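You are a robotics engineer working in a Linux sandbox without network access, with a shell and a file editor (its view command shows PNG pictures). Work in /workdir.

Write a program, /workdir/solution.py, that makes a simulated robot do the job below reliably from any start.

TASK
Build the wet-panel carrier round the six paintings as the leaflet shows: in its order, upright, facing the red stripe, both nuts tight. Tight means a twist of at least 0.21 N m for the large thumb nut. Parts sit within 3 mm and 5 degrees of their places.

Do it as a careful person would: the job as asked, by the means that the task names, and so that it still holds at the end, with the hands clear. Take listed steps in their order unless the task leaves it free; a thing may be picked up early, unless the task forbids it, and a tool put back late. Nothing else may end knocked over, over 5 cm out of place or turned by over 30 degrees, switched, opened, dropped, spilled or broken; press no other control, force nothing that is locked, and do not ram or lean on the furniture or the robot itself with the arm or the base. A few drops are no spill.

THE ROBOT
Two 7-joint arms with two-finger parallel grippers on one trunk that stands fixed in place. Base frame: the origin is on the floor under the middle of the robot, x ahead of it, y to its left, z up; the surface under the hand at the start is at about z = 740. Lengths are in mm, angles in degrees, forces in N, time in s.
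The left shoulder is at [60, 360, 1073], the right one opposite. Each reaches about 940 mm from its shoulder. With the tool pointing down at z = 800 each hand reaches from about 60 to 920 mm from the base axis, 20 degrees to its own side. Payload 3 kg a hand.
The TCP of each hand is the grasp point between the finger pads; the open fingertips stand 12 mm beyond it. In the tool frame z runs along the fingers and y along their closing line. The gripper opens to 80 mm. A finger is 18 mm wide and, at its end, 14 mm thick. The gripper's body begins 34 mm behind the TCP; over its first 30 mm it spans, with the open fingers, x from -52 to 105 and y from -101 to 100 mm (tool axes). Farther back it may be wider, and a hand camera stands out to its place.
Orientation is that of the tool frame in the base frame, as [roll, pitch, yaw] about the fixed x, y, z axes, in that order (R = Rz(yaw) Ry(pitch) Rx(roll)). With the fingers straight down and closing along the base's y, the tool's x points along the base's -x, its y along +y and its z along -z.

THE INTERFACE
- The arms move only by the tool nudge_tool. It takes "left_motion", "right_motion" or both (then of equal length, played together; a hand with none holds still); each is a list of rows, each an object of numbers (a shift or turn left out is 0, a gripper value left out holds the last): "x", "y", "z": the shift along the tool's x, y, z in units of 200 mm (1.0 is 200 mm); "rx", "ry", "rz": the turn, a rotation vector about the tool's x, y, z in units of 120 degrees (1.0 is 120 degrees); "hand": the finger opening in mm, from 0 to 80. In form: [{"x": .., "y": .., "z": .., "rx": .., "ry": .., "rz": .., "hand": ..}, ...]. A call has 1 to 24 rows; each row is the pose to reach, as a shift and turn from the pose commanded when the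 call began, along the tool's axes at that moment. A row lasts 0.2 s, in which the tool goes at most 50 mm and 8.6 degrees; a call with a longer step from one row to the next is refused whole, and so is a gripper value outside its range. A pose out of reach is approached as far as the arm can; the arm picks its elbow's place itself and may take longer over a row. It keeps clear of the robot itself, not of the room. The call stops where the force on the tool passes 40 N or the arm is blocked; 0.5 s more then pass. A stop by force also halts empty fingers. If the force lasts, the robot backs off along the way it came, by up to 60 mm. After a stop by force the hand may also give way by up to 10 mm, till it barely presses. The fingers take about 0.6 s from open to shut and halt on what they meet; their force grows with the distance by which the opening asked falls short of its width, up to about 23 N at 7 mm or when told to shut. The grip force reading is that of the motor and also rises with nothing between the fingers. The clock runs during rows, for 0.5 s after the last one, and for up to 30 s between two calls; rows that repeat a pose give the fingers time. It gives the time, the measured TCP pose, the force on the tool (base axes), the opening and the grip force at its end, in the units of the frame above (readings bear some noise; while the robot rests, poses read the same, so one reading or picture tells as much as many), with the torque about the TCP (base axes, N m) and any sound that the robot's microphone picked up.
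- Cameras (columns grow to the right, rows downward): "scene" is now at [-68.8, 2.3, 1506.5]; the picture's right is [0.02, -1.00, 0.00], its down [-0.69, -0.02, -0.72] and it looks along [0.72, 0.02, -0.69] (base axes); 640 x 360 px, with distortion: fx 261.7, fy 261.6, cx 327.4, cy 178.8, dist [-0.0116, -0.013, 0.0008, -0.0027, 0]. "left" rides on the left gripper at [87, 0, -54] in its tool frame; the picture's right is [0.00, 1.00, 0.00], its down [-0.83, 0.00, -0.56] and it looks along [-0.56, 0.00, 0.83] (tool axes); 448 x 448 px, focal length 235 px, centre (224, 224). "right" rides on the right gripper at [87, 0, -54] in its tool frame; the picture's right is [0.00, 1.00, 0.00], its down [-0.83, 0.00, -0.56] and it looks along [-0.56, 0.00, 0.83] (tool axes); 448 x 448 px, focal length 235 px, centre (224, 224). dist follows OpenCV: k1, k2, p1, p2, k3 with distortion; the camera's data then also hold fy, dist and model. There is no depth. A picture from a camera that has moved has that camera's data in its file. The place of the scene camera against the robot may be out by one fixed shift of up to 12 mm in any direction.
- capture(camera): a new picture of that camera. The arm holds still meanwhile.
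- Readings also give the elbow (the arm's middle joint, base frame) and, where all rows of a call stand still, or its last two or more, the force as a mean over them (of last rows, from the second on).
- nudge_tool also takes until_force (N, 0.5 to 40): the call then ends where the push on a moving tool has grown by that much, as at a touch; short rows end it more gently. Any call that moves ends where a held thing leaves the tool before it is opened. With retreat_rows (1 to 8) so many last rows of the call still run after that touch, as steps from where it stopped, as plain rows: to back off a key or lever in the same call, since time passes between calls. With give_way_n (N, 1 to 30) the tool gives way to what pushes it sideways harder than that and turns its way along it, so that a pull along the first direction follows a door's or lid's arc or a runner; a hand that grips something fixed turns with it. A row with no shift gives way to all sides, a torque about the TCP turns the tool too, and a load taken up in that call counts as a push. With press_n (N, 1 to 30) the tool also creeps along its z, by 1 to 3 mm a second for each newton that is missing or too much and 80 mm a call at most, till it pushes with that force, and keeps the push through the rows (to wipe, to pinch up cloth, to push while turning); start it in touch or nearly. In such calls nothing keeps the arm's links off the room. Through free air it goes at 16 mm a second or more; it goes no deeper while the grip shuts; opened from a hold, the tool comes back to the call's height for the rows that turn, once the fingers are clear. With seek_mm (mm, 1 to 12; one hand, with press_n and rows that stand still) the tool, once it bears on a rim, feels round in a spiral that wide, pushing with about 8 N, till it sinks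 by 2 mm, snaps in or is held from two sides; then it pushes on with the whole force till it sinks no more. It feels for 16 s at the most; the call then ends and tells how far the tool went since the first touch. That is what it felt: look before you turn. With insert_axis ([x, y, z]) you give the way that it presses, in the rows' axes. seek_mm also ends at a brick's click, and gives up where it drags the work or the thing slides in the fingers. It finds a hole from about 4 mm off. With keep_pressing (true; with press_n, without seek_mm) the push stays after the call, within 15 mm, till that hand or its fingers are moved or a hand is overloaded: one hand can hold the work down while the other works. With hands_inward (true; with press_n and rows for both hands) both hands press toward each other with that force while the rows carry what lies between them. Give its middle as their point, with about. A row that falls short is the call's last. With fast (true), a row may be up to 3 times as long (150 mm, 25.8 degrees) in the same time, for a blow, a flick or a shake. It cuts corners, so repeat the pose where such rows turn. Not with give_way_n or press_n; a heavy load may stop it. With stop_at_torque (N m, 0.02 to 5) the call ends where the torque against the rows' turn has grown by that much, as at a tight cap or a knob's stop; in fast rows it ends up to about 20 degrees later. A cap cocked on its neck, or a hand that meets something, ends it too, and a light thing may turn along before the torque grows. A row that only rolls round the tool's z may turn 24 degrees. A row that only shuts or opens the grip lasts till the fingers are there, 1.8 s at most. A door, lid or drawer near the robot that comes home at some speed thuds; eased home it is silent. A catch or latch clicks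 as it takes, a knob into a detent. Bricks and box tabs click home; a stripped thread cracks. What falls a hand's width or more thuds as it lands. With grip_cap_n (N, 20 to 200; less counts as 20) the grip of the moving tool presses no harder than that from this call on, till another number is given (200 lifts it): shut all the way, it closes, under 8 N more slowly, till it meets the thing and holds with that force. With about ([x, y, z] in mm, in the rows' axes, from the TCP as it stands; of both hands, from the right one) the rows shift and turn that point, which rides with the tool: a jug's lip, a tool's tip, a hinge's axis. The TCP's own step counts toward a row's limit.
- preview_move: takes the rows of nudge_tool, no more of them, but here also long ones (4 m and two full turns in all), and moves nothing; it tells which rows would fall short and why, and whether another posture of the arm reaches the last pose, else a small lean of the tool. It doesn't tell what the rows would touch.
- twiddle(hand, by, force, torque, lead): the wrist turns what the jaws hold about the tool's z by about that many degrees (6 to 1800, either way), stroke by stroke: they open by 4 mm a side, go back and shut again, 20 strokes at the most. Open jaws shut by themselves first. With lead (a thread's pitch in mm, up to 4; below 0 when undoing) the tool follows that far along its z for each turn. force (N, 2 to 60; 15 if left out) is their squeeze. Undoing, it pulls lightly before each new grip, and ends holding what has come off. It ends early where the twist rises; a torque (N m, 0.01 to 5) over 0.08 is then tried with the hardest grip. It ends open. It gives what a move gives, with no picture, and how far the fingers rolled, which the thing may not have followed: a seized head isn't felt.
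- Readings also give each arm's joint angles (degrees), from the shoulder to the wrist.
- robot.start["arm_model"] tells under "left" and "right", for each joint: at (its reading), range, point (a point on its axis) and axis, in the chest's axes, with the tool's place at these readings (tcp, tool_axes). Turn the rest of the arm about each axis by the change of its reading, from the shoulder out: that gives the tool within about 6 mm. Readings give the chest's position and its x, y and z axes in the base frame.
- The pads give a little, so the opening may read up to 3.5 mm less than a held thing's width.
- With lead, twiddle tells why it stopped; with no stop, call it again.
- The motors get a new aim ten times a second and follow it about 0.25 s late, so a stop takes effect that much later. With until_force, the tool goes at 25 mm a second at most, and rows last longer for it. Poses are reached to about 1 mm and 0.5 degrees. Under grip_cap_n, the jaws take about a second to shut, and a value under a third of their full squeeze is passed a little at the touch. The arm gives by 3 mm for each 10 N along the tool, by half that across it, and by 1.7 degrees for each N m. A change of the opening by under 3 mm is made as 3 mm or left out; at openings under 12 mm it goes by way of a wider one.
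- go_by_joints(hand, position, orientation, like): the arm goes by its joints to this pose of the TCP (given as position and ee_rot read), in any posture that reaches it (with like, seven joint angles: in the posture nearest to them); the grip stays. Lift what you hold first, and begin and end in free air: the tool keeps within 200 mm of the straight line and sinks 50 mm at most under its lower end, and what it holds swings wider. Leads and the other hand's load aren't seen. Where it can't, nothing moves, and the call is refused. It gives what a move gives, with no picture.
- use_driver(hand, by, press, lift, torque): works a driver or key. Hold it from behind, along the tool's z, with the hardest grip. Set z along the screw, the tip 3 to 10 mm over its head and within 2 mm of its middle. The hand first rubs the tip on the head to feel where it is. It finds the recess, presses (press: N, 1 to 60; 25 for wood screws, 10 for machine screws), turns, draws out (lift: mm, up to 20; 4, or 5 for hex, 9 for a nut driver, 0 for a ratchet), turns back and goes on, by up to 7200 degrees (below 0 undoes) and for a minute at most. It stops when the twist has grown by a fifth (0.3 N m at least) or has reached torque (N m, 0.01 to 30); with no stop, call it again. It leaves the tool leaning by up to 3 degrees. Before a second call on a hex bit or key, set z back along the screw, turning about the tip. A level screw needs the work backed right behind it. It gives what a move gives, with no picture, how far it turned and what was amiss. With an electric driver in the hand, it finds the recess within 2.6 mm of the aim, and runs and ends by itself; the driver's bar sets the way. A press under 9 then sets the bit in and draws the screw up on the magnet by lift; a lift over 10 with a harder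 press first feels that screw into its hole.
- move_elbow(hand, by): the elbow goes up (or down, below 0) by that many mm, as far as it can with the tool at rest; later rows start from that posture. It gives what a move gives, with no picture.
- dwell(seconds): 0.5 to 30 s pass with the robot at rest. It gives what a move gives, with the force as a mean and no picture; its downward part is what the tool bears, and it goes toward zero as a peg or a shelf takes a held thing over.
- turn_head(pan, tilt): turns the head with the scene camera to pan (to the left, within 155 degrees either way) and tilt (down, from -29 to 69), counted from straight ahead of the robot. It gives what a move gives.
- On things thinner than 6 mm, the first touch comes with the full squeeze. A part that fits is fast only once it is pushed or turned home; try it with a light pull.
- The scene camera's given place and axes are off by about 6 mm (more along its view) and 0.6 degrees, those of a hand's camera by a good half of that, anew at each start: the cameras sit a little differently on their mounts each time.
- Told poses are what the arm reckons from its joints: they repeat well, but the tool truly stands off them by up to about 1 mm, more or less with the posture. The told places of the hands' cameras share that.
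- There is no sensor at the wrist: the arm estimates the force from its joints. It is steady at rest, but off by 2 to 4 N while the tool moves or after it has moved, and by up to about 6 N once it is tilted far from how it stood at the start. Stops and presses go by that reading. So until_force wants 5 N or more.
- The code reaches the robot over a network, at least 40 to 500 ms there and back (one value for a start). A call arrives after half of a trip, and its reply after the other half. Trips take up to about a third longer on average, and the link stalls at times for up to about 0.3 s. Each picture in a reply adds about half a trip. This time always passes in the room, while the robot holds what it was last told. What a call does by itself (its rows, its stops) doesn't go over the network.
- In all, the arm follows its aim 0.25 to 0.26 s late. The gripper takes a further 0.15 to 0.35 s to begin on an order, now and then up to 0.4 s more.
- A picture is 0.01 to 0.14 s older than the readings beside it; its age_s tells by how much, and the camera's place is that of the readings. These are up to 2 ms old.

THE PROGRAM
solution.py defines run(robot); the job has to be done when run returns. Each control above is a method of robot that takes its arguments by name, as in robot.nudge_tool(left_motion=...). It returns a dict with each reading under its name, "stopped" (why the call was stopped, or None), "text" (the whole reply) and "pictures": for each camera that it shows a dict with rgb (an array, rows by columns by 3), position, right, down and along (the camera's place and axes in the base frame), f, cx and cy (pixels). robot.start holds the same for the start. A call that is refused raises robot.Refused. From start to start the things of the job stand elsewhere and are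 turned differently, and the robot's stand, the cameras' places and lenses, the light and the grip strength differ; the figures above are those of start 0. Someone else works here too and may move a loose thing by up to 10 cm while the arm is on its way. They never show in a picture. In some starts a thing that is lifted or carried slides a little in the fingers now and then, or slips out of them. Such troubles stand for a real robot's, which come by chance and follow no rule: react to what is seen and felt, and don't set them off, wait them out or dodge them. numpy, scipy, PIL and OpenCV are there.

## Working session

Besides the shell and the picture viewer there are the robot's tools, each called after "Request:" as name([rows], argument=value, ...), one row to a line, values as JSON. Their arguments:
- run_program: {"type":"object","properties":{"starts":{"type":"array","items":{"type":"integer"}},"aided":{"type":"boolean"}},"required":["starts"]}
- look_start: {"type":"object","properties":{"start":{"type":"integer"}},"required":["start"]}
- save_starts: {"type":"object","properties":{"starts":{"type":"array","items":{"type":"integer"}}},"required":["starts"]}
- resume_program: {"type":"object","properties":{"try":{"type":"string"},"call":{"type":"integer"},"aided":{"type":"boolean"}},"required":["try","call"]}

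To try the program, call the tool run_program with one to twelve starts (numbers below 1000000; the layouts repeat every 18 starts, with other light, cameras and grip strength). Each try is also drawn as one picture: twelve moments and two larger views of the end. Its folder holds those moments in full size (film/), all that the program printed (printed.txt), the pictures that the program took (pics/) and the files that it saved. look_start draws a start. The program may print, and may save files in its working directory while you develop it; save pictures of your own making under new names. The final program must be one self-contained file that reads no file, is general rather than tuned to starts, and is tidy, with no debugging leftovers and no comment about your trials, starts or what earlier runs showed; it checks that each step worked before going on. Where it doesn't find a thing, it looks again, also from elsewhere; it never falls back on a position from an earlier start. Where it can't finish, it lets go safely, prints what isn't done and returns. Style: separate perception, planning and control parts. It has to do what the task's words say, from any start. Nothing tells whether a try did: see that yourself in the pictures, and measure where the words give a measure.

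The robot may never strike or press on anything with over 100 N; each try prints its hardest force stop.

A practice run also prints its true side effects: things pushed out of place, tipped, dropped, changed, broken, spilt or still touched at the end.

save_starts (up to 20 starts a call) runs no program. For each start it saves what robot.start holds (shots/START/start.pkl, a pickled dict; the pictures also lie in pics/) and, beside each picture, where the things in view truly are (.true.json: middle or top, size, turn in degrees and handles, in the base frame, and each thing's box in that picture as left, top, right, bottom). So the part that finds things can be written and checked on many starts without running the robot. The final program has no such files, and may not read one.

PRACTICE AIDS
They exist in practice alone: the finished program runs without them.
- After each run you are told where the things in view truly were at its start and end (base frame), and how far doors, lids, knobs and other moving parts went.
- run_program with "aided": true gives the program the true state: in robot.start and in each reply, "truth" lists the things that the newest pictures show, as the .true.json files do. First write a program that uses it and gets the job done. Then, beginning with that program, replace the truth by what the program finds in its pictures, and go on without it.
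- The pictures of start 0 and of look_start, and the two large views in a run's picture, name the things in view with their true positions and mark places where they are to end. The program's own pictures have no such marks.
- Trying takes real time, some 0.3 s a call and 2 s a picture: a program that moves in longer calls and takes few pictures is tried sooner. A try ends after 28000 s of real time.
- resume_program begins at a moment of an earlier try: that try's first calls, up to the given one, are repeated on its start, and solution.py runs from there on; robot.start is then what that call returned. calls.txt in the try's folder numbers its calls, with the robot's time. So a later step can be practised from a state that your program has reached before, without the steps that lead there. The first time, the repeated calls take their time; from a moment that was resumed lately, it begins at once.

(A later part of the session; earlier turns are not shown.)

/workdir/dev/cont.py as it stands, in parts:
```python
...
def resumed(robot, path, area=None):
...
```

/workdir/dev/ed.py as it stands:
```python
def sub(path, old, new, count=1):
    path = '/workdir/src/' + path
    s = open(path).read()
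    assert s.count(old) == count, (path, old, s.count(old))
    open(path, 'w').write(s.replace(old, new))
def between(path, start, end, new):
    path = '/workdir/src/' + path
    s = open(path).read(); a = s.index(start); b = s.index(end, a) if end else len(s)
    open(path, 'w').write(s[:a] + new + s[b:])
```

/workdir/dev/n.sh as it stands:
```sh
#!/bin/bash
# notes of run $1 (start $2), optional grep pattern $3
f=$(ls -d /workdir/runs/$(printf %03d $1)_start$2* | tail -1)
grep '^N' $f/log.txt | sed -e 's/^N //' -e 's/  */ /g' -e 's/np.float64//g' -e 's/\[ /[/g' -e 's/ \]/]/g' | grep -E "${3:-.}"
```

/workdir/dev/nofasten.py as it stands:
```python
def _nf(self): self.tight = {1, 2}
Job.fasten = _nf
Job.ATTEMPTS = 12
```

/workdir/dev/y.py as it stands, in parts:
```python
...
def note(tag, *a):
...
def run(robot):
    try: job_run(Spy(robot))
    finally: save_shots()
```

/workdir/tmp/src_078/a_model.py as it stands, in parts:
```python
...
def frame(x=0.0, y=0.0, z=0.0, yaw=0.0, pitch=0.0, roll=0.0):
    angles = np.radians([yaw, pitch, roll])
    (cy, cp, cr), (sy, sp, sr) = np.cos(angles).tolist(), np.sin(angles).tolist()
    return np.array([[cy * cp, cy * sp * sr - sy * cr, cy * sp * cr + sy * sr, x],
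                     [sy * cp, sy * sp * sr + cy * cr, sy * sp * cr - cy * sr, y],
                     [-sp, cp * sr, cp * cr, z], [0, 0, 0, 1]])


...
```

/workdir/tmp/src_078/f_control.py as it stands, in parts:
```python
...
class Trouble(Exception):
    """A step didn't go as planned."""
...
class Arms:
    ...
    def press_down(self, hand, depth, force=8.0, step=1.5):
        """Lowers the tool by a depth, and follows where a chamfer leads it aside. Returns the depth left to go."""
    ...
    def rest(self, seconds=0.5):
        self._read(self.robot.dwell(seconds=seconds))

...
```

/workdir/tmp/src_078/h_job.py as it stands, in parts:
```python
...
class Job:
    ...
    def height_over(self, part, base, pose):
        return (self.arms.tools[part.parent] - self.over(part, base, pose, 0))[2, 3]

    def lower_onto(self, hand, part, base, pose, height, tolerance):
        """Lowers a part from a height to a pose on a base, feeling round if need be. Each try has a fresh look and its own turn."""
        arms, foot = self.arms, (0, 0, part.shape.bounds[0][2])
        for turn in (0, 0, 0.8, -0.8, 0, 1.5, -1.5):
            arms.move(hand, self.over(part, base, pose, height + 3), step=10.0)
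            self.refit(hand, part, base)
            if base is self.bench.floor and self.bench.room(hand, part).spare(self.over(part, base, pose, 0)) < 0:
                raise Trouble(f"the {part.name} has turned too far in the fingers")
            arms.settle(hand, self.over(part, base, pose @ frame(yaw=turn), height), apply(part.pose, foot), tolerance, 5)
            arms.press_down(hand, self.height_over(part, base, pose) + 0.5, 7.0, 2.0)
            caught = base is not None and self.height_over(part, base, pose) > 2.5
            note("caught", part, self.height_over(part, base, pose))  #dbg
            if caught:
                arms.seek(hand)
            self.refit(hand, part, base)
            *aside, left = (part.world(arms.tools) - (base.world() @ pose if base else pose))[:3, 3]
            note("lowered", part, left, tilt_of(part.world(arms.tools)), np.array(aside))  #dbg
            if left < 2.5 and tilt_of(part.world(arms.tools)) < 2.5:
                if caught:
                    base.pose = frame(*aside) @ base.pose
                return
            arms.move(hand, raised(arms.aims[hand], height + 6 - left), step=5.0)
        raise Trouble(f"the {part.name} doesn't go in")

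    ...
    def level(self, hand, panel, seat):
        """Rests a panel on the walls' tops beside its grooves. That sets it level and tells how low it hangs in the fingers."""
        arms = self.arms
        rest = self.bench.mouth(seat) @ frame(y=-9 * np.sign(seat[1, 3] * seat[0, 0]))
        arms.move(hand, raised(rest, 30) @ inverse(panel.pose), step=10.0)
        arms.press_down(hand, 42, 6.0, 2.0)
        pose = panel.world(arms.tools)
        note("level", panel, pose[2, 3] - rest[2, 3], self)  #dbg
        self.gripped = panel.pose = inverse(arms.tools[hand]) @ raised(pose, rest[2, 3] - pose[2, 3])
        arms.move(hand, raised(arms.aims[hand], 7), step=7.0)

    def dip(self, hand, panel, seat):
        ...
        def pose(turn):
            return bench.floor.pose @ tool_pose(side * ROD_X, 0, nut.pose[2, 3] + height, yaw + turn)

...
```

View /workdir/runs/078_start254/film.png

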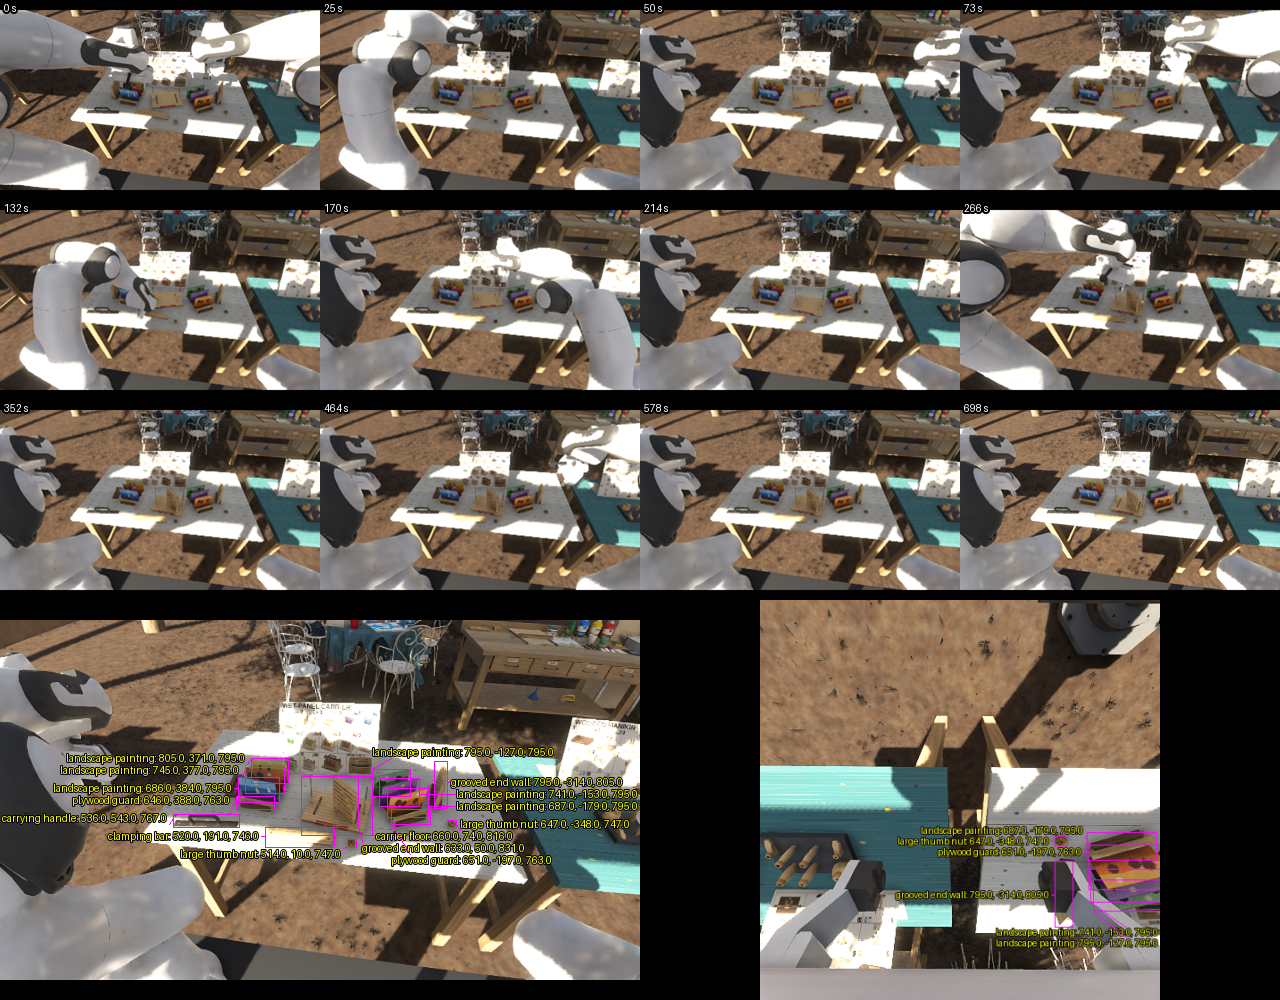

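```bash
cd /workdir; cat dev/e75.py dev/cont.py dev/mk.sh; dev/n.sh 78 250 | sed -n '95,135p' | cut -c1-130 | grep -v "^over"
```

```text
def test(robot):
    job = resumed(robot, '/workdir/runs/073_start249/c576.pkl')
    job.bench.survey = lambda: None
    job.run()
# continue the job from a dumped state: STATE is set by the file that follows
def resumed(robot, path, area=None):
    job = Job(robot); job.bench.parts = load(job.arms, path); job.prepared = True
    import os
    f = os.path.dirname(path) + '/area.pkl'
    job.bench.area = pickle.load(open(f, 'rb')) if os.path.exists(f) else np.array(area, float)
    f = os.path.dirname(path) + '/front.pkl'
    job.bench.front = pickle.load(open(f, 'rb')) if os.path.exists(f) else job.bench.area[0][0] - 17
    for rack in of_kind(job.parts, 'rack'): job.homes[rack] = rack.pose
    return job
def run(robot): run_test(robot)
#!/bin/bash
cd /workdir; cat src/[a-z]_*.py dev/x.py "$@" > solution.py; python -m py_compile solution.py
dipped guard False [-0. -0. 0.]
!!!! trouble the guard doesn't enter its grooves ['assemble', 'seat_panel']
hold guard k 0 [0.58 0.58] [-0. 0. -0.] T d[-2. -6.2 -10.] yaw 0.5 tilt 10
hold guard k 0 [0.53 0.53] [0. -0. 0.] T d[-1.5 -6.1 -10.1] yaw 0.1 tilt 9
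caught guard 11.2
held guard k 0 [0.45 0.45] [0. 0. -0.] T d[-1.1 -5.6 -11.2] yaw -0.0 tilt 0
lowered guard 11.2 0.0 [0.1 -0.4]
hold guard k 0 [0.57 0.57] [-0. -0. 0.] T d[-2. -5.8 -10.9] yaw 0.4 tilt 1
caught guard 10.8
held guard k 0 [0.45 0.45] [-0. 0. -0.] T d[-1.7 -5.3 -10.8] yaw -0.2 tilt 0
lowered guard 10.8 0.2 [0.6 0.3]
hold guard k 0 [0.58 0.58] [-0. 0. 0.] T d[-1.7 -5.4 -11.1] yaw 0.3 tilt 0
caught guard 10.9
held guard k 1 [0.44 0.51] [-10. 14.8 -8.8] T d[-1.3 -2.2 5.9] yaw -0.1 tilt 0
lowered guard -5.6 9.0 [-0.7 -5.4]
hold guard k 0 [0.77 0.77] [0. -0. 0.] T d[-1.2 -2.8 5.1] yaw 0.3 tilt 9
caught guard 0.3
hold guard k 0 [0.8 0.8] [0. -0. 0.] T d[-1.2 -3.1 5.7] yaw -0.0 tilt 5
lowered guard 0.3 0.2 [0. 0.1]
== choice guard right 0.3 (0, 0) call 322
sight guard base [3.4 -0.1 -0.1] own [0.87 26.07] T d[-0.2 -0.7 0.] yaw 0.2 tilt 0
hold guard k 0 [0.61 0.61] [-0. 0. 0.] T d[-0.2 -1.4 0.] yaw -0.1 tilt 0
hold guard k 0 [0.89 0.89] [-0. 0. -0.] T d[0.1 0.4 -0.2] yaw 0.1 tilt 0
level guard 0.4
hold guard k 0 [0.85 0.85] [-0. 0. 0.] T d[0.7 0.2 0.7] yaw 0.0 tilt 3
hold guard k 0 [0.65 0.65] [-0. 0. 0.] T d[0.2 0.3 0.5] yaw 0.0 tilt 0
dipped guard True [0. 0. 0.]
slid guard 91 16.9
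seat guard [(0.9, [0.2, -0.2]), (0.84, [0.4, 4.0]), (0.83, [20.1, -0.0])]
confirm guard 0.5 T d[-0.2 -0.9 0.] yaw 0.1 tilt 0
== choice purple painting right 1.0 (180, 0) call 356
sight purple painting base [1.9 -0.3 -0.] own [0.3 0.1 0. -0.1 -0. -0.] [0.89 32.11] T d[-0.6 0.3 -0.] yaw 0.2 tilt 0
hold purple painting k 0 [0.91 0.91] [-0.5 0.5 -0.] T d[-0.6 -0.4 0.6] yaw 0.2 tilt 0
hold purple painting k 0 [0.94 0.94] [-0.8 0.8 0.1] T d[0.7 -0.5 0.5] yaw 0.1 tilt 0
floor [1.6 0.5 -0.3] 0.77 T d[-0.6 -2. -0.5] yaw 0.4 tilt 0
level purple painting -0.4
hold purple painting k 0 [0.94 0.94] [-0.1 0.8 0.1] T d[0.3 -0.3 0.9] yaw 0.2 tilt 4
```

```bash
cd /workdir; cat src/f_control.py; grep -n "^def \|^class " src/c_finding.py src/e_planning.py
```

```text
# =====================================================================================
# Control
# =====================================================================================

class Trouble(Exception):
    """A step didn't go as planned."""


class Missing(Trouble):
    """A thing isn't where it was last seen."""


class Arms:
    """Moves the two hands and keeps their latest readings."""

    ROWS = 22

    def __init__(self, robot):
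        self.robot = robot
        chest = np.eye(4)
        chest[:3, :3], chest[:3, 3] = np.transpose(robot.start["chest axes"]), robot.start["chest position"]
        self.linkages = {hand: Linkage(robot.start["arm_model"][hand], chest) for hand in HANDS}
        self.aims = {}
        self._read(robot.start)
        self.cameras = {hand: Camera(hand, told_mount(self.tools[hand], robot.start["pictures"][hand])) for hand in HANDS}

    def _read(self, reply):
        self.reply, self.stopped = reply, bool(reply.get("stopped"))
        self.tools = {hand: frame(*reply[hand + "_position"], *reply[hand + "_ee_rot"][::-1]) for hand in HANDS}
        self.gaps = {hand: reply[hand + "_finger_gap"] for hand in HANDS}
        self.angles = {hand: np.array(reply[hand + "_joint angles"], float) for hand in HANDS}
        for hand, tool in self.tools.items():
            miss = to_twist(inverse(self.aims.get(hand, tool)) @ tool)
            if hand not in self.aims or np.linalg.norm(miss[:3]) > 3 or np.linalg.norm(miss[3:]) > 1:
                self.aims[hand] = tool

    def _nudge(self, hand, poses, gap=None, **options):
        rows = []
        for pose in poses:
            values = to_twist(inverse(self.aims[hand]) @ pose) / [200, 200, 200, 120, 120, 120]
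            rows.append(dict(zip(("x", "y", "z", "rx", "ry", "rz"), map(float, values))))
            if gap is not None:
                rows[-1]["hand"] = float(gap)
        reply = self.robot.nudge_tool(**{hand + "_motion": rows}, **options)
        start, self.aims[hand] = self.aims[hand], poses[-1]
        self._read(reply)
        if self.stopped or "press_n" in options:
            self.aims[hand] = self.tools[hand]
        if self.stopped and "until_force" in options:
            line = poses[-1][:3, 3] - start[:3, 3]
            share = (self.tools[hand][:3, 3] - start[:3, 3]) @ line / max(line @ line, 1e-6)
            self.aims[hand] = blend(hand, start, poses[-1], np.clip(share, 0, 1))

    def follow(self, hand, poses, step=45.0, turn=7.5, gap=None, **options):
        """Takes the tool through the poses. False if a stop ended the move."""
        rows = way(hand, [self.aims[hand]] + list(poses), step, turn)
        while rows:
            batch, rows = rows[:self.ROWS], rows[self.ROWS:]
            self._nudge(hand, batch, gap, **options)
            if self.stopped:
                return False
            if rows and self.aims[hand] is not batch[-1]:
                if np.linalg.norm(to_twist(inverse(self.aims[hand]) @ batch[-1]) * [1, 1, 1, 3, 3, 3]) > 20:
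                    raise Trouble(f"the {hand} hand fell short")
                rows[:1] = way(hand, [self.aims[hand], rows[0]], step, turn)
        return True

    def move(self, hand, *poses, **options):
        """A move through free air, which has to arrive."""
        if not self.follow(hand, poses, **options):
            raise Trouble(f"the {hand} hand was stopped on its way")
        if np.linalg.norm(self.tools[hand][:3, 3] - poses[-1][:3, 3]) > 6:
            raise Trouble(f"the {hand} hand fell short")

    def swing(self, hand, pose, posture):
        """A move by the joints. False if the robot refuses it.

        Where it would bulge far out the robot takes a way of its own, so a wide swing is made in two halves.
        """
        halfway = (self.angles[hand] + posture) / 2
        middle = self.linkages[hand].forward(halfway)[0]
        if np.linalg.norm((middle - (self.tools[hand] + pose) / 2)[:3, 3]) > 160:
            return self.swing(hand, middle, halfway) and self.swing(hand, pose, posture)
        angles = Rotation.from_matrix(pose[:3, :3]).as_euler("xyz", degrees=True)
        try:
            reply = self.robot.go_by_joints(hand=hand, position=pose[:3, 3].tolist(), orientation=angles.tolist(),
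                                            like=posture.tolist())
        except self.robot.Refused:
            return False
        self.aims[hand] = pose
        self._read(reply)
        if self.stopped:
            raise Trouble(f"the {hand} hand was stopped on its way")
        return True

    def travel(self, room, goal, gap=None):
        """Takes a hand to a pose anywhere in its reach."""
        hand = room.hand
        if room.spare(goal, gap) < 0:
            raise Trouble(f"there is no room for the {hand} hand")
        if np.abs(to_twist(inverse(self.aims[hand]) @ goal) / [8, 8, 8, 1, 1, 1]).max() < 12:
            if room.clear(way(hand, [self.aims[hand], goal], 15.0, 10.0), min(room.spare(goal) - 2, 15)):
                return self.move(hand, goal, gap=gap)
        for first, last, posture in room.routes(self.aims[hand], goal, self.linkages[hand], self.angles[hand]):
            if np.abs(first - self.aims[hand]).max() > 2:
                self.move(hand, first)
            if posture is None:
                self.move(hand, last)
            if posture is None or self.swing(hand, last, posture):
                return self.move(hand, goal, gap=gap)
        raise Trouble(f"the {hand} hand has no clear way")

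    def feel(self, hand, pose, force=6.0, step=4.0):
        """Moves gently toward a pose. True if the tool met something first."""
        return not self.follow(hand, [pose], step=step, turn=2.0, until_force=force)

    def settle(self, hand, pose, point=(0, 0, 0), tolerance=0.25, tries=8):
        """Brings a point of the tool over its goal. The joints land in small steps, so the aim is varied till one fits."""
        aim = pose
        for attempt in range(tries):
            self.move(hand, raised(aim, 1.2 * (attempt % 2)), step=15.0, turn=3.0)
            miss = (apply(self.tools[hand], point) - apply(pose, point)) * [1, 1, 0]
            if np.linalg.norm(miss) < tolerance:
                break
            aim = frame(*(-0.6 * miss)) @ aim
        self.aims[hand] = self.tools[hand]

    def press_down(self, hand, depth, force=8.0, step=1.5):
        """Lowers the tool by a depth, and follows where a chamfer leads it aside. Returns the depth left to go."""
        bottom = self.tools[hand][2, 3] - depth
        for _ in range(5):
            before = self.tools[hand][2, 3]
            if not self.feel(hand, raised(self.aims[hand], bottom - self.aims[hand][2, 3]), force, step):
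                break
            if before - self.tools[hand][2, 3] < 0.7:
                break
            aside = (self.tools[hand][:3, 3] - self.aims[hand][:3, 3]) * [1, 1, 0]
            self.follow(hand, [frame(*aside) @ self.aims[hand]])
        return self.tools[hand][2, 3] - bottom

    def seek(self, hand):
        """Feels round for a hole while pressing lightly."""
        self._nudge(hand, [self.aims[hand]] * 3, press_n=6.0, seek_mm=4.0)

    def twiddle(self, hand, angle):
        """Screws what lies between the fingers down by an angle. True if the twist rose first."""
        self._read(self.robot.twiddle(hand=hand, by=angle, force=10.0, lead=1.0))
        self.aims[hand] = self.tools[hand]
        return self.stopped

    def grip(self, hand, gap):
        """Sets the opening. A stop by force halts the fingers too, so they are then told once more."""
        self._nudge(hand, [self.aims[hand]], gap)
        if self.stopped:
            self._nudge(hand, [self.aims[hand]], gap)

    def rest(self, seconds=0.5):
        self._read(self.robot.dwell(seconds=seconds))

    def picture(self, name):
        self.rest()
        picture = self.robot.capture(camera=name)["pictures"][name]
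        return View(self.cameras[name], picture, self.tools, self.gaps)
src/c_finding.py:7:class Overhead:
src/c_finding.py:76:def uncovered(view, parts):
src/c_finding.py:92:def landmarks(group, rest):
src/c_finding.py:112:def new_group(kind):
src/c_finding.py:126:def sliding(part, shift=3.0, turn=2.0):
src/c_finding.py:131:def group_support(views, scene, group):
src/c_finding.py:140:def place_camera(camera, views):
src/c_finding.py:153:def calibrate(views, scene, tolerances):
src/c_finding.py:160:def find_floor(views, area):
src/c_finding.py:178:def locate(group, views, known, overhead, tries=4):
src/c_finding.py:197:def colours_at(views, scene, part, points):
src/c_finding.py:208:def known_mean(values, default=0.0):
src/c_finding.py:213:def stripe_lead(views, scene, floor):
src/c_finding.py:222:def groove_lead(views, scene, wall):
src/c_finding.py:233:def facing(views, part, sign):
src/c_finding.py:238:def faces_backward(views, scene, painting):
src/c_finding.py:252:def hue_shares(views, scene, painting):
src/c_finding.py:269:def name_paintings(views, scene, paintings):
src/c_finding.py:284:def turn_round(part):
src/c_finding.py:288:def read_details(views, parts):
src/c_finding.py:306:def first_scene(views):
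src/c_finding.py:327:def table_area(views, parts):
src/c_finding.py:348:def bases_of(parts):
src/c_finding.py:352:def group_of(parts, base):
src/c_finding.py:356:def refind(views, parts, base):
src/c_finding.py:368:def follow_up(views, parts):
src/c_finding.py:402:def middle_of(part):
src/c_finding.py:406:def glimpse(view, point):
src/c_finding.py:412:def best_views(views, point, count=6):
src/c_finding.py:416:def holder_places(parts, part):
src/c_finding.py:429:def at_rest(part, others):
src/c_finding.py:438:def wood_share(views, scene, slab):
src/c_finding.py:446:def weigh(views, parts, part, bonus=0.0):
src/c_finding.py:458:def holder_guesses(views, parts, part):
src/c_finding.py:469:def free_guesses(views, parts, part, spot, span, expected):
src/c_finding.py:491:def sky_lead(views, scene, painting):
src/c_finding.py:501:def choose_twin(views, parts, panel, expected):
src/c_finding.py:513:def levelled(part, axis):
src/c_finding.py:520:def on_table(part, pose):
src/c_finding.py:524:def find_fallen(views, parts, part, expected, spots, span):
src/e_planning.py:35:def grip_list(ends, *ways):
src/e_planning.py:56:def middle_grip(grip):
src/e_planning.py:61:def empty_room(hand, parts, front=None):
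src/e_planning.py:65:def strain(room, poses, opening, enough=12.0):
src/e_planning.py:74:def backed(tool):
src/e_planning.py:79:def taking_poses(pose, grip, kind):
src/e_planning.py:84:def seating_strain(room, kind, grip, floor, seat):
src/e_planning.py:94:def choose(parts, part, seats, floor=None, moved=None):
src/e_planning.py:114:def of_kind(parts, *kinds):
src/e_planning.py:118:def floor_of(parts):
src/e_planning.py:122:def open_steps(parts):
src/e_planning.py:133:def pairing(parts, left, places):
src/e_planning.py:140:def next_choice(parts, left, places):
src/e_planning.py:144:def turning_choice(parts, side):
src/e_planning.py:154:def rehearse(parts):
src/e_planning.py:170:def loose(parts):
src/e_planning.py:175:def footprints(parts, base, poses):
src/e_planning.py:180:def lies_in(area, part, pose):
src/e_planning.py:186:def perch(parts, area, choice):
src/e_planning.py:205:def rack_goal(parts, rack):
src/e_planning.py:216:def rods_of(floor):
src/e_planning.py:220:def site_miss(floor, site):
src/e_planning.py:224:def drawn(floor, side, shift):
src/e_planning.py:236:def next_stroke(parts, floor, site):
src/e_planning.py:262:def floor_way(parts, site, fixed):
src/e_planning.py:276:def likely_sites(parts, area, fixed):
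src/e_planning.py:291:def later_cost(built, part):
src/e_planning.py:301:def free_spot(now, built, index, area, keep_out):
src/e_planning.py:325:def first_cost(parts, part):
src/e_planning.py:330:def clearing(parts, area, goals, sweep):
src/e_planning.py:362:def feasible(parts):
src/e_planning.py:368:def preparation(parts, area):
src/e_planning.py:414:def corner_pinches(kind):
src/e_planning.py:427:def rolling_pinches(kind, pose):
src/e_planning.py:445:def empty_places(parts, part):
src/e_planning.py:449:def step_cost(parts, part):
src/e_planning.py:454:def astray(parts, part):
src/e_planning.py:461:class Rescue:
src/e_planning.py:517:class SlabRescue(Rescue):
```

```bash
cd /workdir/dev; python - <<'E'
from ed import *
sub('h_job','''        note("level", panel, pose[2, 3] - rest[2, 3], self)  #dbg
''','''        note("level", panel, pose[2, 3] - rest[2, 3], self)  #dbg
        if panel.kind == "guard" and pose[2, 3] < rest[2, 3] - 5:
            raise Trouble("the guard has missed the top of a wall")
''')
sub('h_job','arms.press_down(hand, self.height_over(part, base, pose) + 0.5, 7.0, 2.0)','arms.press_down(hand, self.height_over(part, base, pose) + 0.5, 7.0 if base else 10.0, 2.0)')
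E
cat > e76.py <<'E'
def test(robot):
    job = resumed(robot, '/workdir/runs/078_start257/c231.pkl')
    job.bench.survey = lambda: None
    stop = job.seat_panel
    def seat_panel(hand, panel, seat):
        stop(hand, panel, seat)
        raise SystemExit
    job.seat_panel = seat_panel
    try:
        job.run()
    except SystemExit:
        pass
E
cd ..; grep -n "def run_test" -A25 dev/x.py | head -40; dev/mk.sh dev/y.py dev/nofasten.py dev/cont.py dev/e76.py; grep -n "^23[0-2] \|^ *23[0-2]" runs/078_start257/calls.txt | cut -c1-150
```

```text
68:def run_test(robot):
69-    try: test(Spy(robot))
70-    finally: save_shots()
71-def kind(sc, k, key=lambda p: -p.pose[1, 3]): return sorted([p for p in sc if p.kind == k], key=key)
230:230 369.4 s dwell
231:231 369.6 s capture
232:232 372.3 s go_by_jointsTraceback (most recent call last):
  File "<stdin>", line 2, in <module>
  File "/workdir/dev/ed.py", line 3, in sub
    s = open(path).read()
        ~~~~^^^^^^
FileNotFoundError: [Errno 2] No such file or directory: '/workdir/src/h_job'
```

```bash
cd /workdir/dev; python - <<'E'
from ed import *
sub('h_job.py','''        note("level", panel, pose[2, 3] - rest[2, 3], self)  #dbg
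''','''        note("level", panel, pose[2, 3] - rest[2, 3], self)  #dbg
        if panel.kind == "guard" and pose[2, 3] < rest[2, 3] - 5:
            raise Trouble("the guard has missed the top of a wall")
''')
sub('h_job.py','arms.press_down(hand, self.height_over(part, base, pose) + 0.5, 7.0, 2.0)','arms.press_down(hand, self.height_over(part, base, pose) + 0.5, 7.0 if base else 10.0, 2.0)')
E
cd ..; dev/mk.sh dev/y.py dev/nofasten.py dev/cont.py dev/e76.py; diff -r tmp/src_078 src
```

```text
diff -r tmp/src_078/h_job.py src/h_job.py
145c145
<             arms.press_down(hand, self.height_over(part, base, pose) + 0.5, 7.0, 2.0)
---
>             arms.press_down(hand, self.height_over(part, base, pose) + 0.5, 7.0 if base else 10.0, 2.0)
409a410,411
>         if panel.kind == "guard" and pose[2, 3] < rest[2, 3] - 5:
>             raise Trouble("the guard has missed the top of a wall")
```

Request:
resume_program(try="078_start257", call=231, aided=true)

```text
start 257: the program ran to its end; ended at 451 s after 52 calls; force stops 0; side effects: none; picture: runs/079_start257/film.png
truly, at the start (base frame, mm): carrier floor middle [729.0, 33.0, 816.0], turned -177.0 degrees; grooved end wall middle [694.0, 482.0, 805.0], turned -96.0 degrees; plywood guard middle [674.0, 332.0, 763.0], turned -93.0 degrees; grooved end wall middle [806.0, -361.0, 805.0], turned 92.0 degrees; plywood guard middle [748.0, -196.0, 763.0], turned -86.0 degrees; landscape painting middle [847.0, -188.0, 795.0], turned -86.0 degrees; landscape painting middle [714.0, 330.0, 795.0], turned -93.0 degrees; landscape painting middle [907.0, -184.0, 795.0], turned -86.0 degrees; landscape painting middle [834.0, 323.0, 795.0], turned -93.0 degrees; landscape painting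 middle [788.0, -193.0, 795.0], turned -86.0 degrees; landscape painting middle [774.0, 327.0, 795.0], turned -93.0 degrees; clamping bar middle [520.0, -121.0, 746.0], turned -77.0 degrees; carrying handle middle [614.0, 281.0, 767.0], turned -93.0 degrees; large thumb nut middle [549.0, 183.0, 747.0], turned -10.0 degrees; large thumb nut middle [542.0, 76.0, 747.0], turned -165.0 degrees; slotted drying block middle [754.0, 328.0, 750.0], turned -93.0 degrees
truly, at the end (base frame, mm): carrier floor middle [690.0, 61.0, 816.0], turned -178.0 degrees; grooved end wall middle [768.0, 64.0, 804.0], turned -178.0 degrees; plywood guard middle [688.0, 124.0, 773.0], turned -178.0 degrees; grooved end wall middle [612.0, 58.0, 804.0], turned 2.0 degrees; plywood guard middle [693.0, -2.0, 773.0], turned -178.0 degrees; landscape painting middle [764.0, -195.0, 795.0], turned -86.0 degrees; landscape painting middle [714.0, 330.0, 795.0], turned -93.0 degrees; landscape painting middle [824.0, -191.0, 795.0], turned -86.0 degrees; landscape painting middle [834.0, 323.0, 795.0], turned -93.0 degrees; landscape painting middle [706.0, -199.0, 795.0], turned -86.0 degrees; landscape painting middle [774.0, 327.0, 795.0], turned -93.0 degrees; clamping bar middle [520.0, -121.0, 746.0], turned -77.0 degrees; carrying handle middle [614.0, 281.0, 767.0], turned -93.0 degrees; large thumb nut middle [549.0, 183.0, 747.0], turned -10.0 degrees; large thumb nut middle [509.0, 68.0, 747.0], turned -165.0 degrees; slotted drying block middle [754.0, 328.0, 750.0], turned -93.0 degrees
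```

```bash
cd /workdir; dev/n.sh 79 257 | cut -c1-130 | grep -v "^over"; dev/mk.sh dev/y.py dev/nofasten.py dev/cont.py dev/e76.py; sed -i 's#078_start257/c231#078_start250/c158#' solution.py
```

```text
== choice guard left 3.8 (180, 2) call 3
perch [556.3 377.6] -93.2
sight guard base [0.8 0.5 -0.] own [0.3 -0.2 -0. 1. 0. 0.] [0.87 27.] T d[0.6 1. 0.] yaw 0.2 tilt 0
hold guard k 0 [0.87 0.87] [-0.1 0. -0.1] T d[0.6 1.6 0.5] yaw 0.2 tilt 0
hold guard k 0 [0.9 0.9] [-0.1 0. -0.1] T d[0.6 1. -0.] yaw 0.2 tilt 0
held guard k 1 [0.61 0.69] [-1.2 -0.4 0.] T d[0.3 0.3 0.2] yaw 0.0 tilt 0
hold guard k 0 [0.9 0.9] [-0.1 -0. 0.] T d[0.3 -0.1 0.2] yaw -0.4 tilt 0
level guard -0.5
hold guard k 0 [0.88 0.88] [-0. 0. -0.] T d[1. 0.6 0.5] yaw 0.1 tilt 3
hold guard k 0 [0.9 0.9] [-0. 0. 0.] T d[1.2 -0.2 -0.5] yaw 0.1 tilt 0
dipped guard True [0. 0.1 -0.]
slid guard 90 18.0
seat guard [(0.73, [0.6, -0.1]), (0.63, [6.9, -0.2]), (0.63, [27.0, 2.0])]
confirm guard 0.7 T d[2. -0.3 0.] yaw -0.4 tilt 0
```

Request:
resume_program(try="078_start250", call=158, aided=true)

```text
start 250: the program ran to its end; ended at 322 s after 51 calls; force stops 0; side effects: none; picture: runs/080_start250/film.png
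truly, at the start (base frame, mm): carrier floor middle [634.0, 46.0, 816.0], turned 61.0 degrees; grooved end wall middle [661.0, 486.0, 805.0], turned -111.0 degrees; plywood guard middle [443.0, 289.0, 763.0], turned -81.0 degrees; grooved end wall middle [573.0, -381.0, 805.0], turned 102.0 degrees; plywood guard middle [483.0, -195.0, 763.0], turned -91.0 degrees; landscape painting middle [583.0, -197.0, 795.0], turned -91.0 degrees; landscape painting middle [482.0, 295.0, 795.0], turned -81.0 degrees; landscape painting middle [643.0, -198.0, 795.0], turned -91.0 degrees; landscape painting middle [601.0, 315.0, 795.0], turned -81.0 degrees; landscape painting middle [523.0, -195.0, 795.0], turned -91.0 degrees; landscape painting middle [541.0, 305.0, 795.0], turned -81.0 degrees; clamping bar middle [384.0, -154.0, 746.0], turned -73.0 degrees; carrying handle middle [359.0, 224.0, 767.0], turned 75.0 degrees; large thumb nut middle [422.0, -309.0, 747.0], turned -121.0 degrees; large thumb nut middle [537.0, -314.0, 747.0], turned 87.0 degrees; slotted drying block middle [563.0, -196.0, 750.0], turned -91.0 degrees
truly, at the end (base frame, mm): carrier floor middle [634.0, 45.0, 816.0], turned 61.0 degrees; grooved end wall middle [596.0, -23.0, 804.0], turned 61.0 degrees; plywood guard middle [689.0, 15.0, 773.0], turned 61.0 degrees; grooved end wall middle [671.0, 114.0, 804.0], turned -119.0 degrees; plywood guard middle [579.0, 76.0, 773.0], turned 61.0 degrees; landscape painting middle [583.0, -197.0, 795.0], turned -91.0 degrees; landscape painting middle [482.0, 295.0, 795.0], turned -81.0 degrees; landscape painting middle [643.0, -198.0, 795.0], turned -91.0 degrees; landscape painting middle [601.0, 315.0, 795.0], turned -81.0 degrees; landscape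 painting middle [523.0, -195.0, 795.0], turned -91.0 degrees; landscape painting middle [541.0, 305.0, 795.0], turned -81.0 degrees; clamping bar middle [384.0, -154.0, 746.0], turned -73.0 degrees; carrying handle middle [359.0, 224.0, 767.0], turned 75.0 degrees; large thumb nut middle [422.0, -309.0, 747.0], turned -121.0 degrees; large thumb nut middle [537.0, -314.0, 747.0], turned 87.0 degrees; slotted drying block middle [522.0, 302.0, 750.0], turned -81.0 degrees
```

```bash
cd /workdir; cat > dev/e77.py <<'E'
def test(robot):
    job = resumed(robot, '/workdir/runs/078_start257/c231.pkl')
    job.bench.survey = lambda: None
    stop, lev, n = job.seat_panel, job.level, []
    def seat_panel(hand, panel, seat):
        stop(hand, panel, seat)
        raise SystemExit
    def level(hand, panel, seat):
        if not n:
            n.append(1)
            job.gripped = panel.pose = panel.pose @ frame(x=7)
        lev(hand, panel, seat)
    job.seat_panel, job.level = seat_panel, level
    try:
        job.run()
    except SystemExit:
        pass
E
dev/mk.sh dev/y.py dev/nofasten.py dev/cont.py dev/e77.py
```

```text
(no output)
```

Request:
resume_program(try="078_start257", call=231, aided=true)

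```text
start 257: the program ran to its end; ended at 498 s after 83 calls; force stops 0; side effects: none; picture: runs/081_start257/film.png
truly, at the start (base frame, mm): carrier floor middle [729.0, 33.0, 816.0], turned -177.0 degrees; grooved end wall middle [694.0, 482.0, 805.0], turned -96.0 degrees; plywood guard middle [674.0, 332.0, 763.0], turned -93.0 degrees; grooved end wall middle [806.0, -361.0, 805.0], turned 92.0 degrees; plywood guard middle [748.0, -196.0, 763.0], turned -86.0 degrees; landscape painting middle [847.0, -188.0, 795.0], turned -86.0 degrees; landscape painting middle [714.0, 330.0, 795.0], turned -93.0 degrees; landscape painting middle [907.0, -184.0, 795.0], turned -86.0 degrees; landscape painting middle [834.0, 323.0, 795.0], turned -93.0 degrees; landscape painting middle [788.0, -193.0, 795.0], turned -86.0 degrees; landscape painting middle [774.0, 327.0, 795.0], turned -93.0 degrees; clamping bar middle [520.0, -121.0, 746.0], turned -77.0 degrees; carrying handle middle [614.0, 281.0, 767.0], turned -93.0 degrees; large thumb nut middle [549.0, 183.0, 747.0], turned -10.0 degrees; large thumb nut middle [542.0, 76.0, 747.0], turned -165.0 degrees; slotted drying block middle [754.0, 328.0, 750.0], turned -93.0 degrees
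truly, at the end (base frame, mm): carrier floor middle [690.0, 61.0, 816.0], turned -178.0 degrees; grooved end wall middle [768.0, 64.0, 804.0], turned -178.0 degrees; plywood guard middle [688.0, 124.0, 773.0], turned -178.0 degrees; grooved end wall middle [612.0, 58.0, 804.0], turned 2.0 degrees; plywood guard middle [693.0, -2.0, 773.0], turned -178.0 degrees; landscape painting middle [764.0, -195.0, 795.0], turned -86.0 degrees; landscape painting middle [714.0, 330.0, 795.0], turned -93.0 degrees; landscape painting middle [824.0, -191.0, 795.0], turned -86.0 degrees; landscape painting middle [834.0, 323.0, 795.0], turned -93.0 degrees; landscape painting middle [706.0, -199.0, 795.0], turned -86.0 degrees; landscape painting middle [774.0, 327.0, 795.0], turned -93.0 degrees; clamping bar middle [520.0, -121.0, 746.0], turned -77.0 degrees; carrying handle middle [614.0, 281.0, 767.0], turned -93.0 degrees; large thumb nut middle [549.0, 183.0, 747.0], turned -10.0 degrees; large thumb nut middle [509.0, 68.0, 747.0], turned -165.0 degrees; slotted drying block middle [754.0, 328.0, 750.0], turned -93.0 degrees
Trouble: the guard has missed the top of a wall
```

```bash
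cd /workdir; dev/n.sh 81 257 | cut -c1-130 | grep -v "^over"
```

```text
== choice guard left 3.8 (180, 2) call 3
perch [556.3 377.6] -93.2
sight guard base [0.8 0.5 -0.] own [0.2 -0.2 -0. 1.1 0. 0.] [0.83 27.] T d[0.6 0.8 0.] yaw 0.2 tilt 0
hold guard k 0 [0.87 0.87] [0. 0. 0.] T d[0.9 1.2 0.3] yaw 0.3 tilt 0
hold guard k 0 [0.9 0.9] [0. 0. 0.] T d[0.4 1.2 0.4] yaw 0.4 tilt 0
held guard k 1 [0.73 0.83] [-0.7 -0.3 0.] T d[0.5 0.6 0.1] yaw 0.1 tilt 0
hold guard k 0 [0.89 0.89] [-0. 0. 0.] T d[0.4 0. 0.1] yaw -0.2 tilt 0
level guard -7.9
!!!! trouble the guard has missed the top of a wall ['assemble', 'seat_panel', 'seat_panel', 'level', 'level']
hold guard k 0 [0.53 0.53] [-0. 0. -0.] T d[0.8 8.2 1.] yaw 0.3 tilt 6
hold guard k 0 [0.53 0.53] [-0. 0. -0.] T d[0.6 8.6 0.8] yaw 0.3 tilt 6
caught guard 1.5
hold guard k 0 [0.7 0.7] [-0. 0. -0.] T d[0.8 7.7 0.6] yaw 0.5 tilt 1
lowered guard 1.4 0.4 [0.8 1.5]
== choice guard left 0.3 (180, 0) call 51
sight guard base [-8.1 0.6 -0.1] own [0.86 31.68] T d[0.7 1.3 0.] yaw 0.3 tilt 0
hold guard k 0 [0.86 0.86] [0. 0. -0.] T d[0.2 1.2 0.3] yaw 0.2 tilt 0
hold guard k 0 [0.9 0.9] [-0. 0. 0.] T d[0.3 -0.3 0.] yaw -0.4 tilt 0
level guard -0.6
hold guard k 0 [0.84 0.84] [0. 0. -0.] T d[0.4 -0.1 -0.3] yaw 0.1 tilt 3
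hold guard k 0 [0.89 0.89] [0. 0. -0.] T d[1. 0.1 0.2] yaw 0.3 tilt 0
dipped guard True [0. 0.1 -0.]
slid guard 90 17.6
seat guard [(0.86, [0.1, -0.2]), (0.73, [20.0, -2.9]), (0.74, [19.6, 3.0])]
confirm guard 0.4 T d[1.8 -0.1 0.] yaw -0.2 tilt 0
```

```bash
cd /workdir/dev; python final.py; cd ..; rm -rf tmp/src_082; cp -r src tmp/src_082; cp solution.py tmp/solution_082.py; wc solution.py; grep -n -i -E "dbg|debug|note\(|pickle|open\(|truth|start [0-9]|trial" solution.py | head; python - <<'E'
import ast,re,collections
src=open('/workdir/solution.py').read()
t=ast.parse(src)
names=collections.Counter(re.findall(r'[A-Za-z_][A-Za-z_0-9]*',src))
defs=[]
for n in ast.walk(t):
    if isinstance(n,(ast.FunctionDef,ast.ClassDef)): defs.append(n.name)
    if isinstance(n,ast.Assign):
        for x in n.targets:
            for y in ast.walk(x):
                if isinstance(y,ast.Name): defs.append(y.id)
                if isinstance(y,ast.Attribute) and isinstance(y.ctx,ast.Store): defs.append(y.attr)
    if isinstance(n,(ast.Import,ast.ImportFrom)):
        defs+= [a.asname or a.name for a in n.names]
print(sorted({d for d in defs if names[d]<2}))
print(max(len(l) for l in src.splitlines()))
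E
head -40 solution.py
```

```text
unused: []
undefined: ['trouble']
2978 lines; longest 140
  2978  18797 153090 solution.py
['__deepcopy__']
140
"""Builds the wet-panel carrier round its six paintings, as the leaflet shows.

Parts of the program:
  models      the shapes of the parts and of the hand
  perception  finds the parts in pictures and fits their poses to the edges seen
  planning    reach, clearance and the choice of grips and of the place to work at
  control     arm and gripper moves
  the job     the leaflet's steps, each one checked before the next begins

Lengths are in mm and angles in degrees, unless a name or a comment says otherwise.
"""
import copy
import heapq
import itertools
from collections import Counter, namedtuple

import cv2
import numpy as np
from scipy.ndimage import gaussian_filter1d
from scipy.optimize import linear_sum_assignment
from scipy.spatial import cKDTree
from scipy.spatial.transform import Rotation

# =====================================================================================
# Models
# =====================================================================================

X, Y, Z = np.eye(3)
HANDS = ("left", "right")
TABLE = 740.0


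def unit(v):
    return v / np.linalg.norm(v, axis=-1, keepdims=True)


def wrap(angle, period=360.0):
    return (angle + period / 2) % period - period / 2
```

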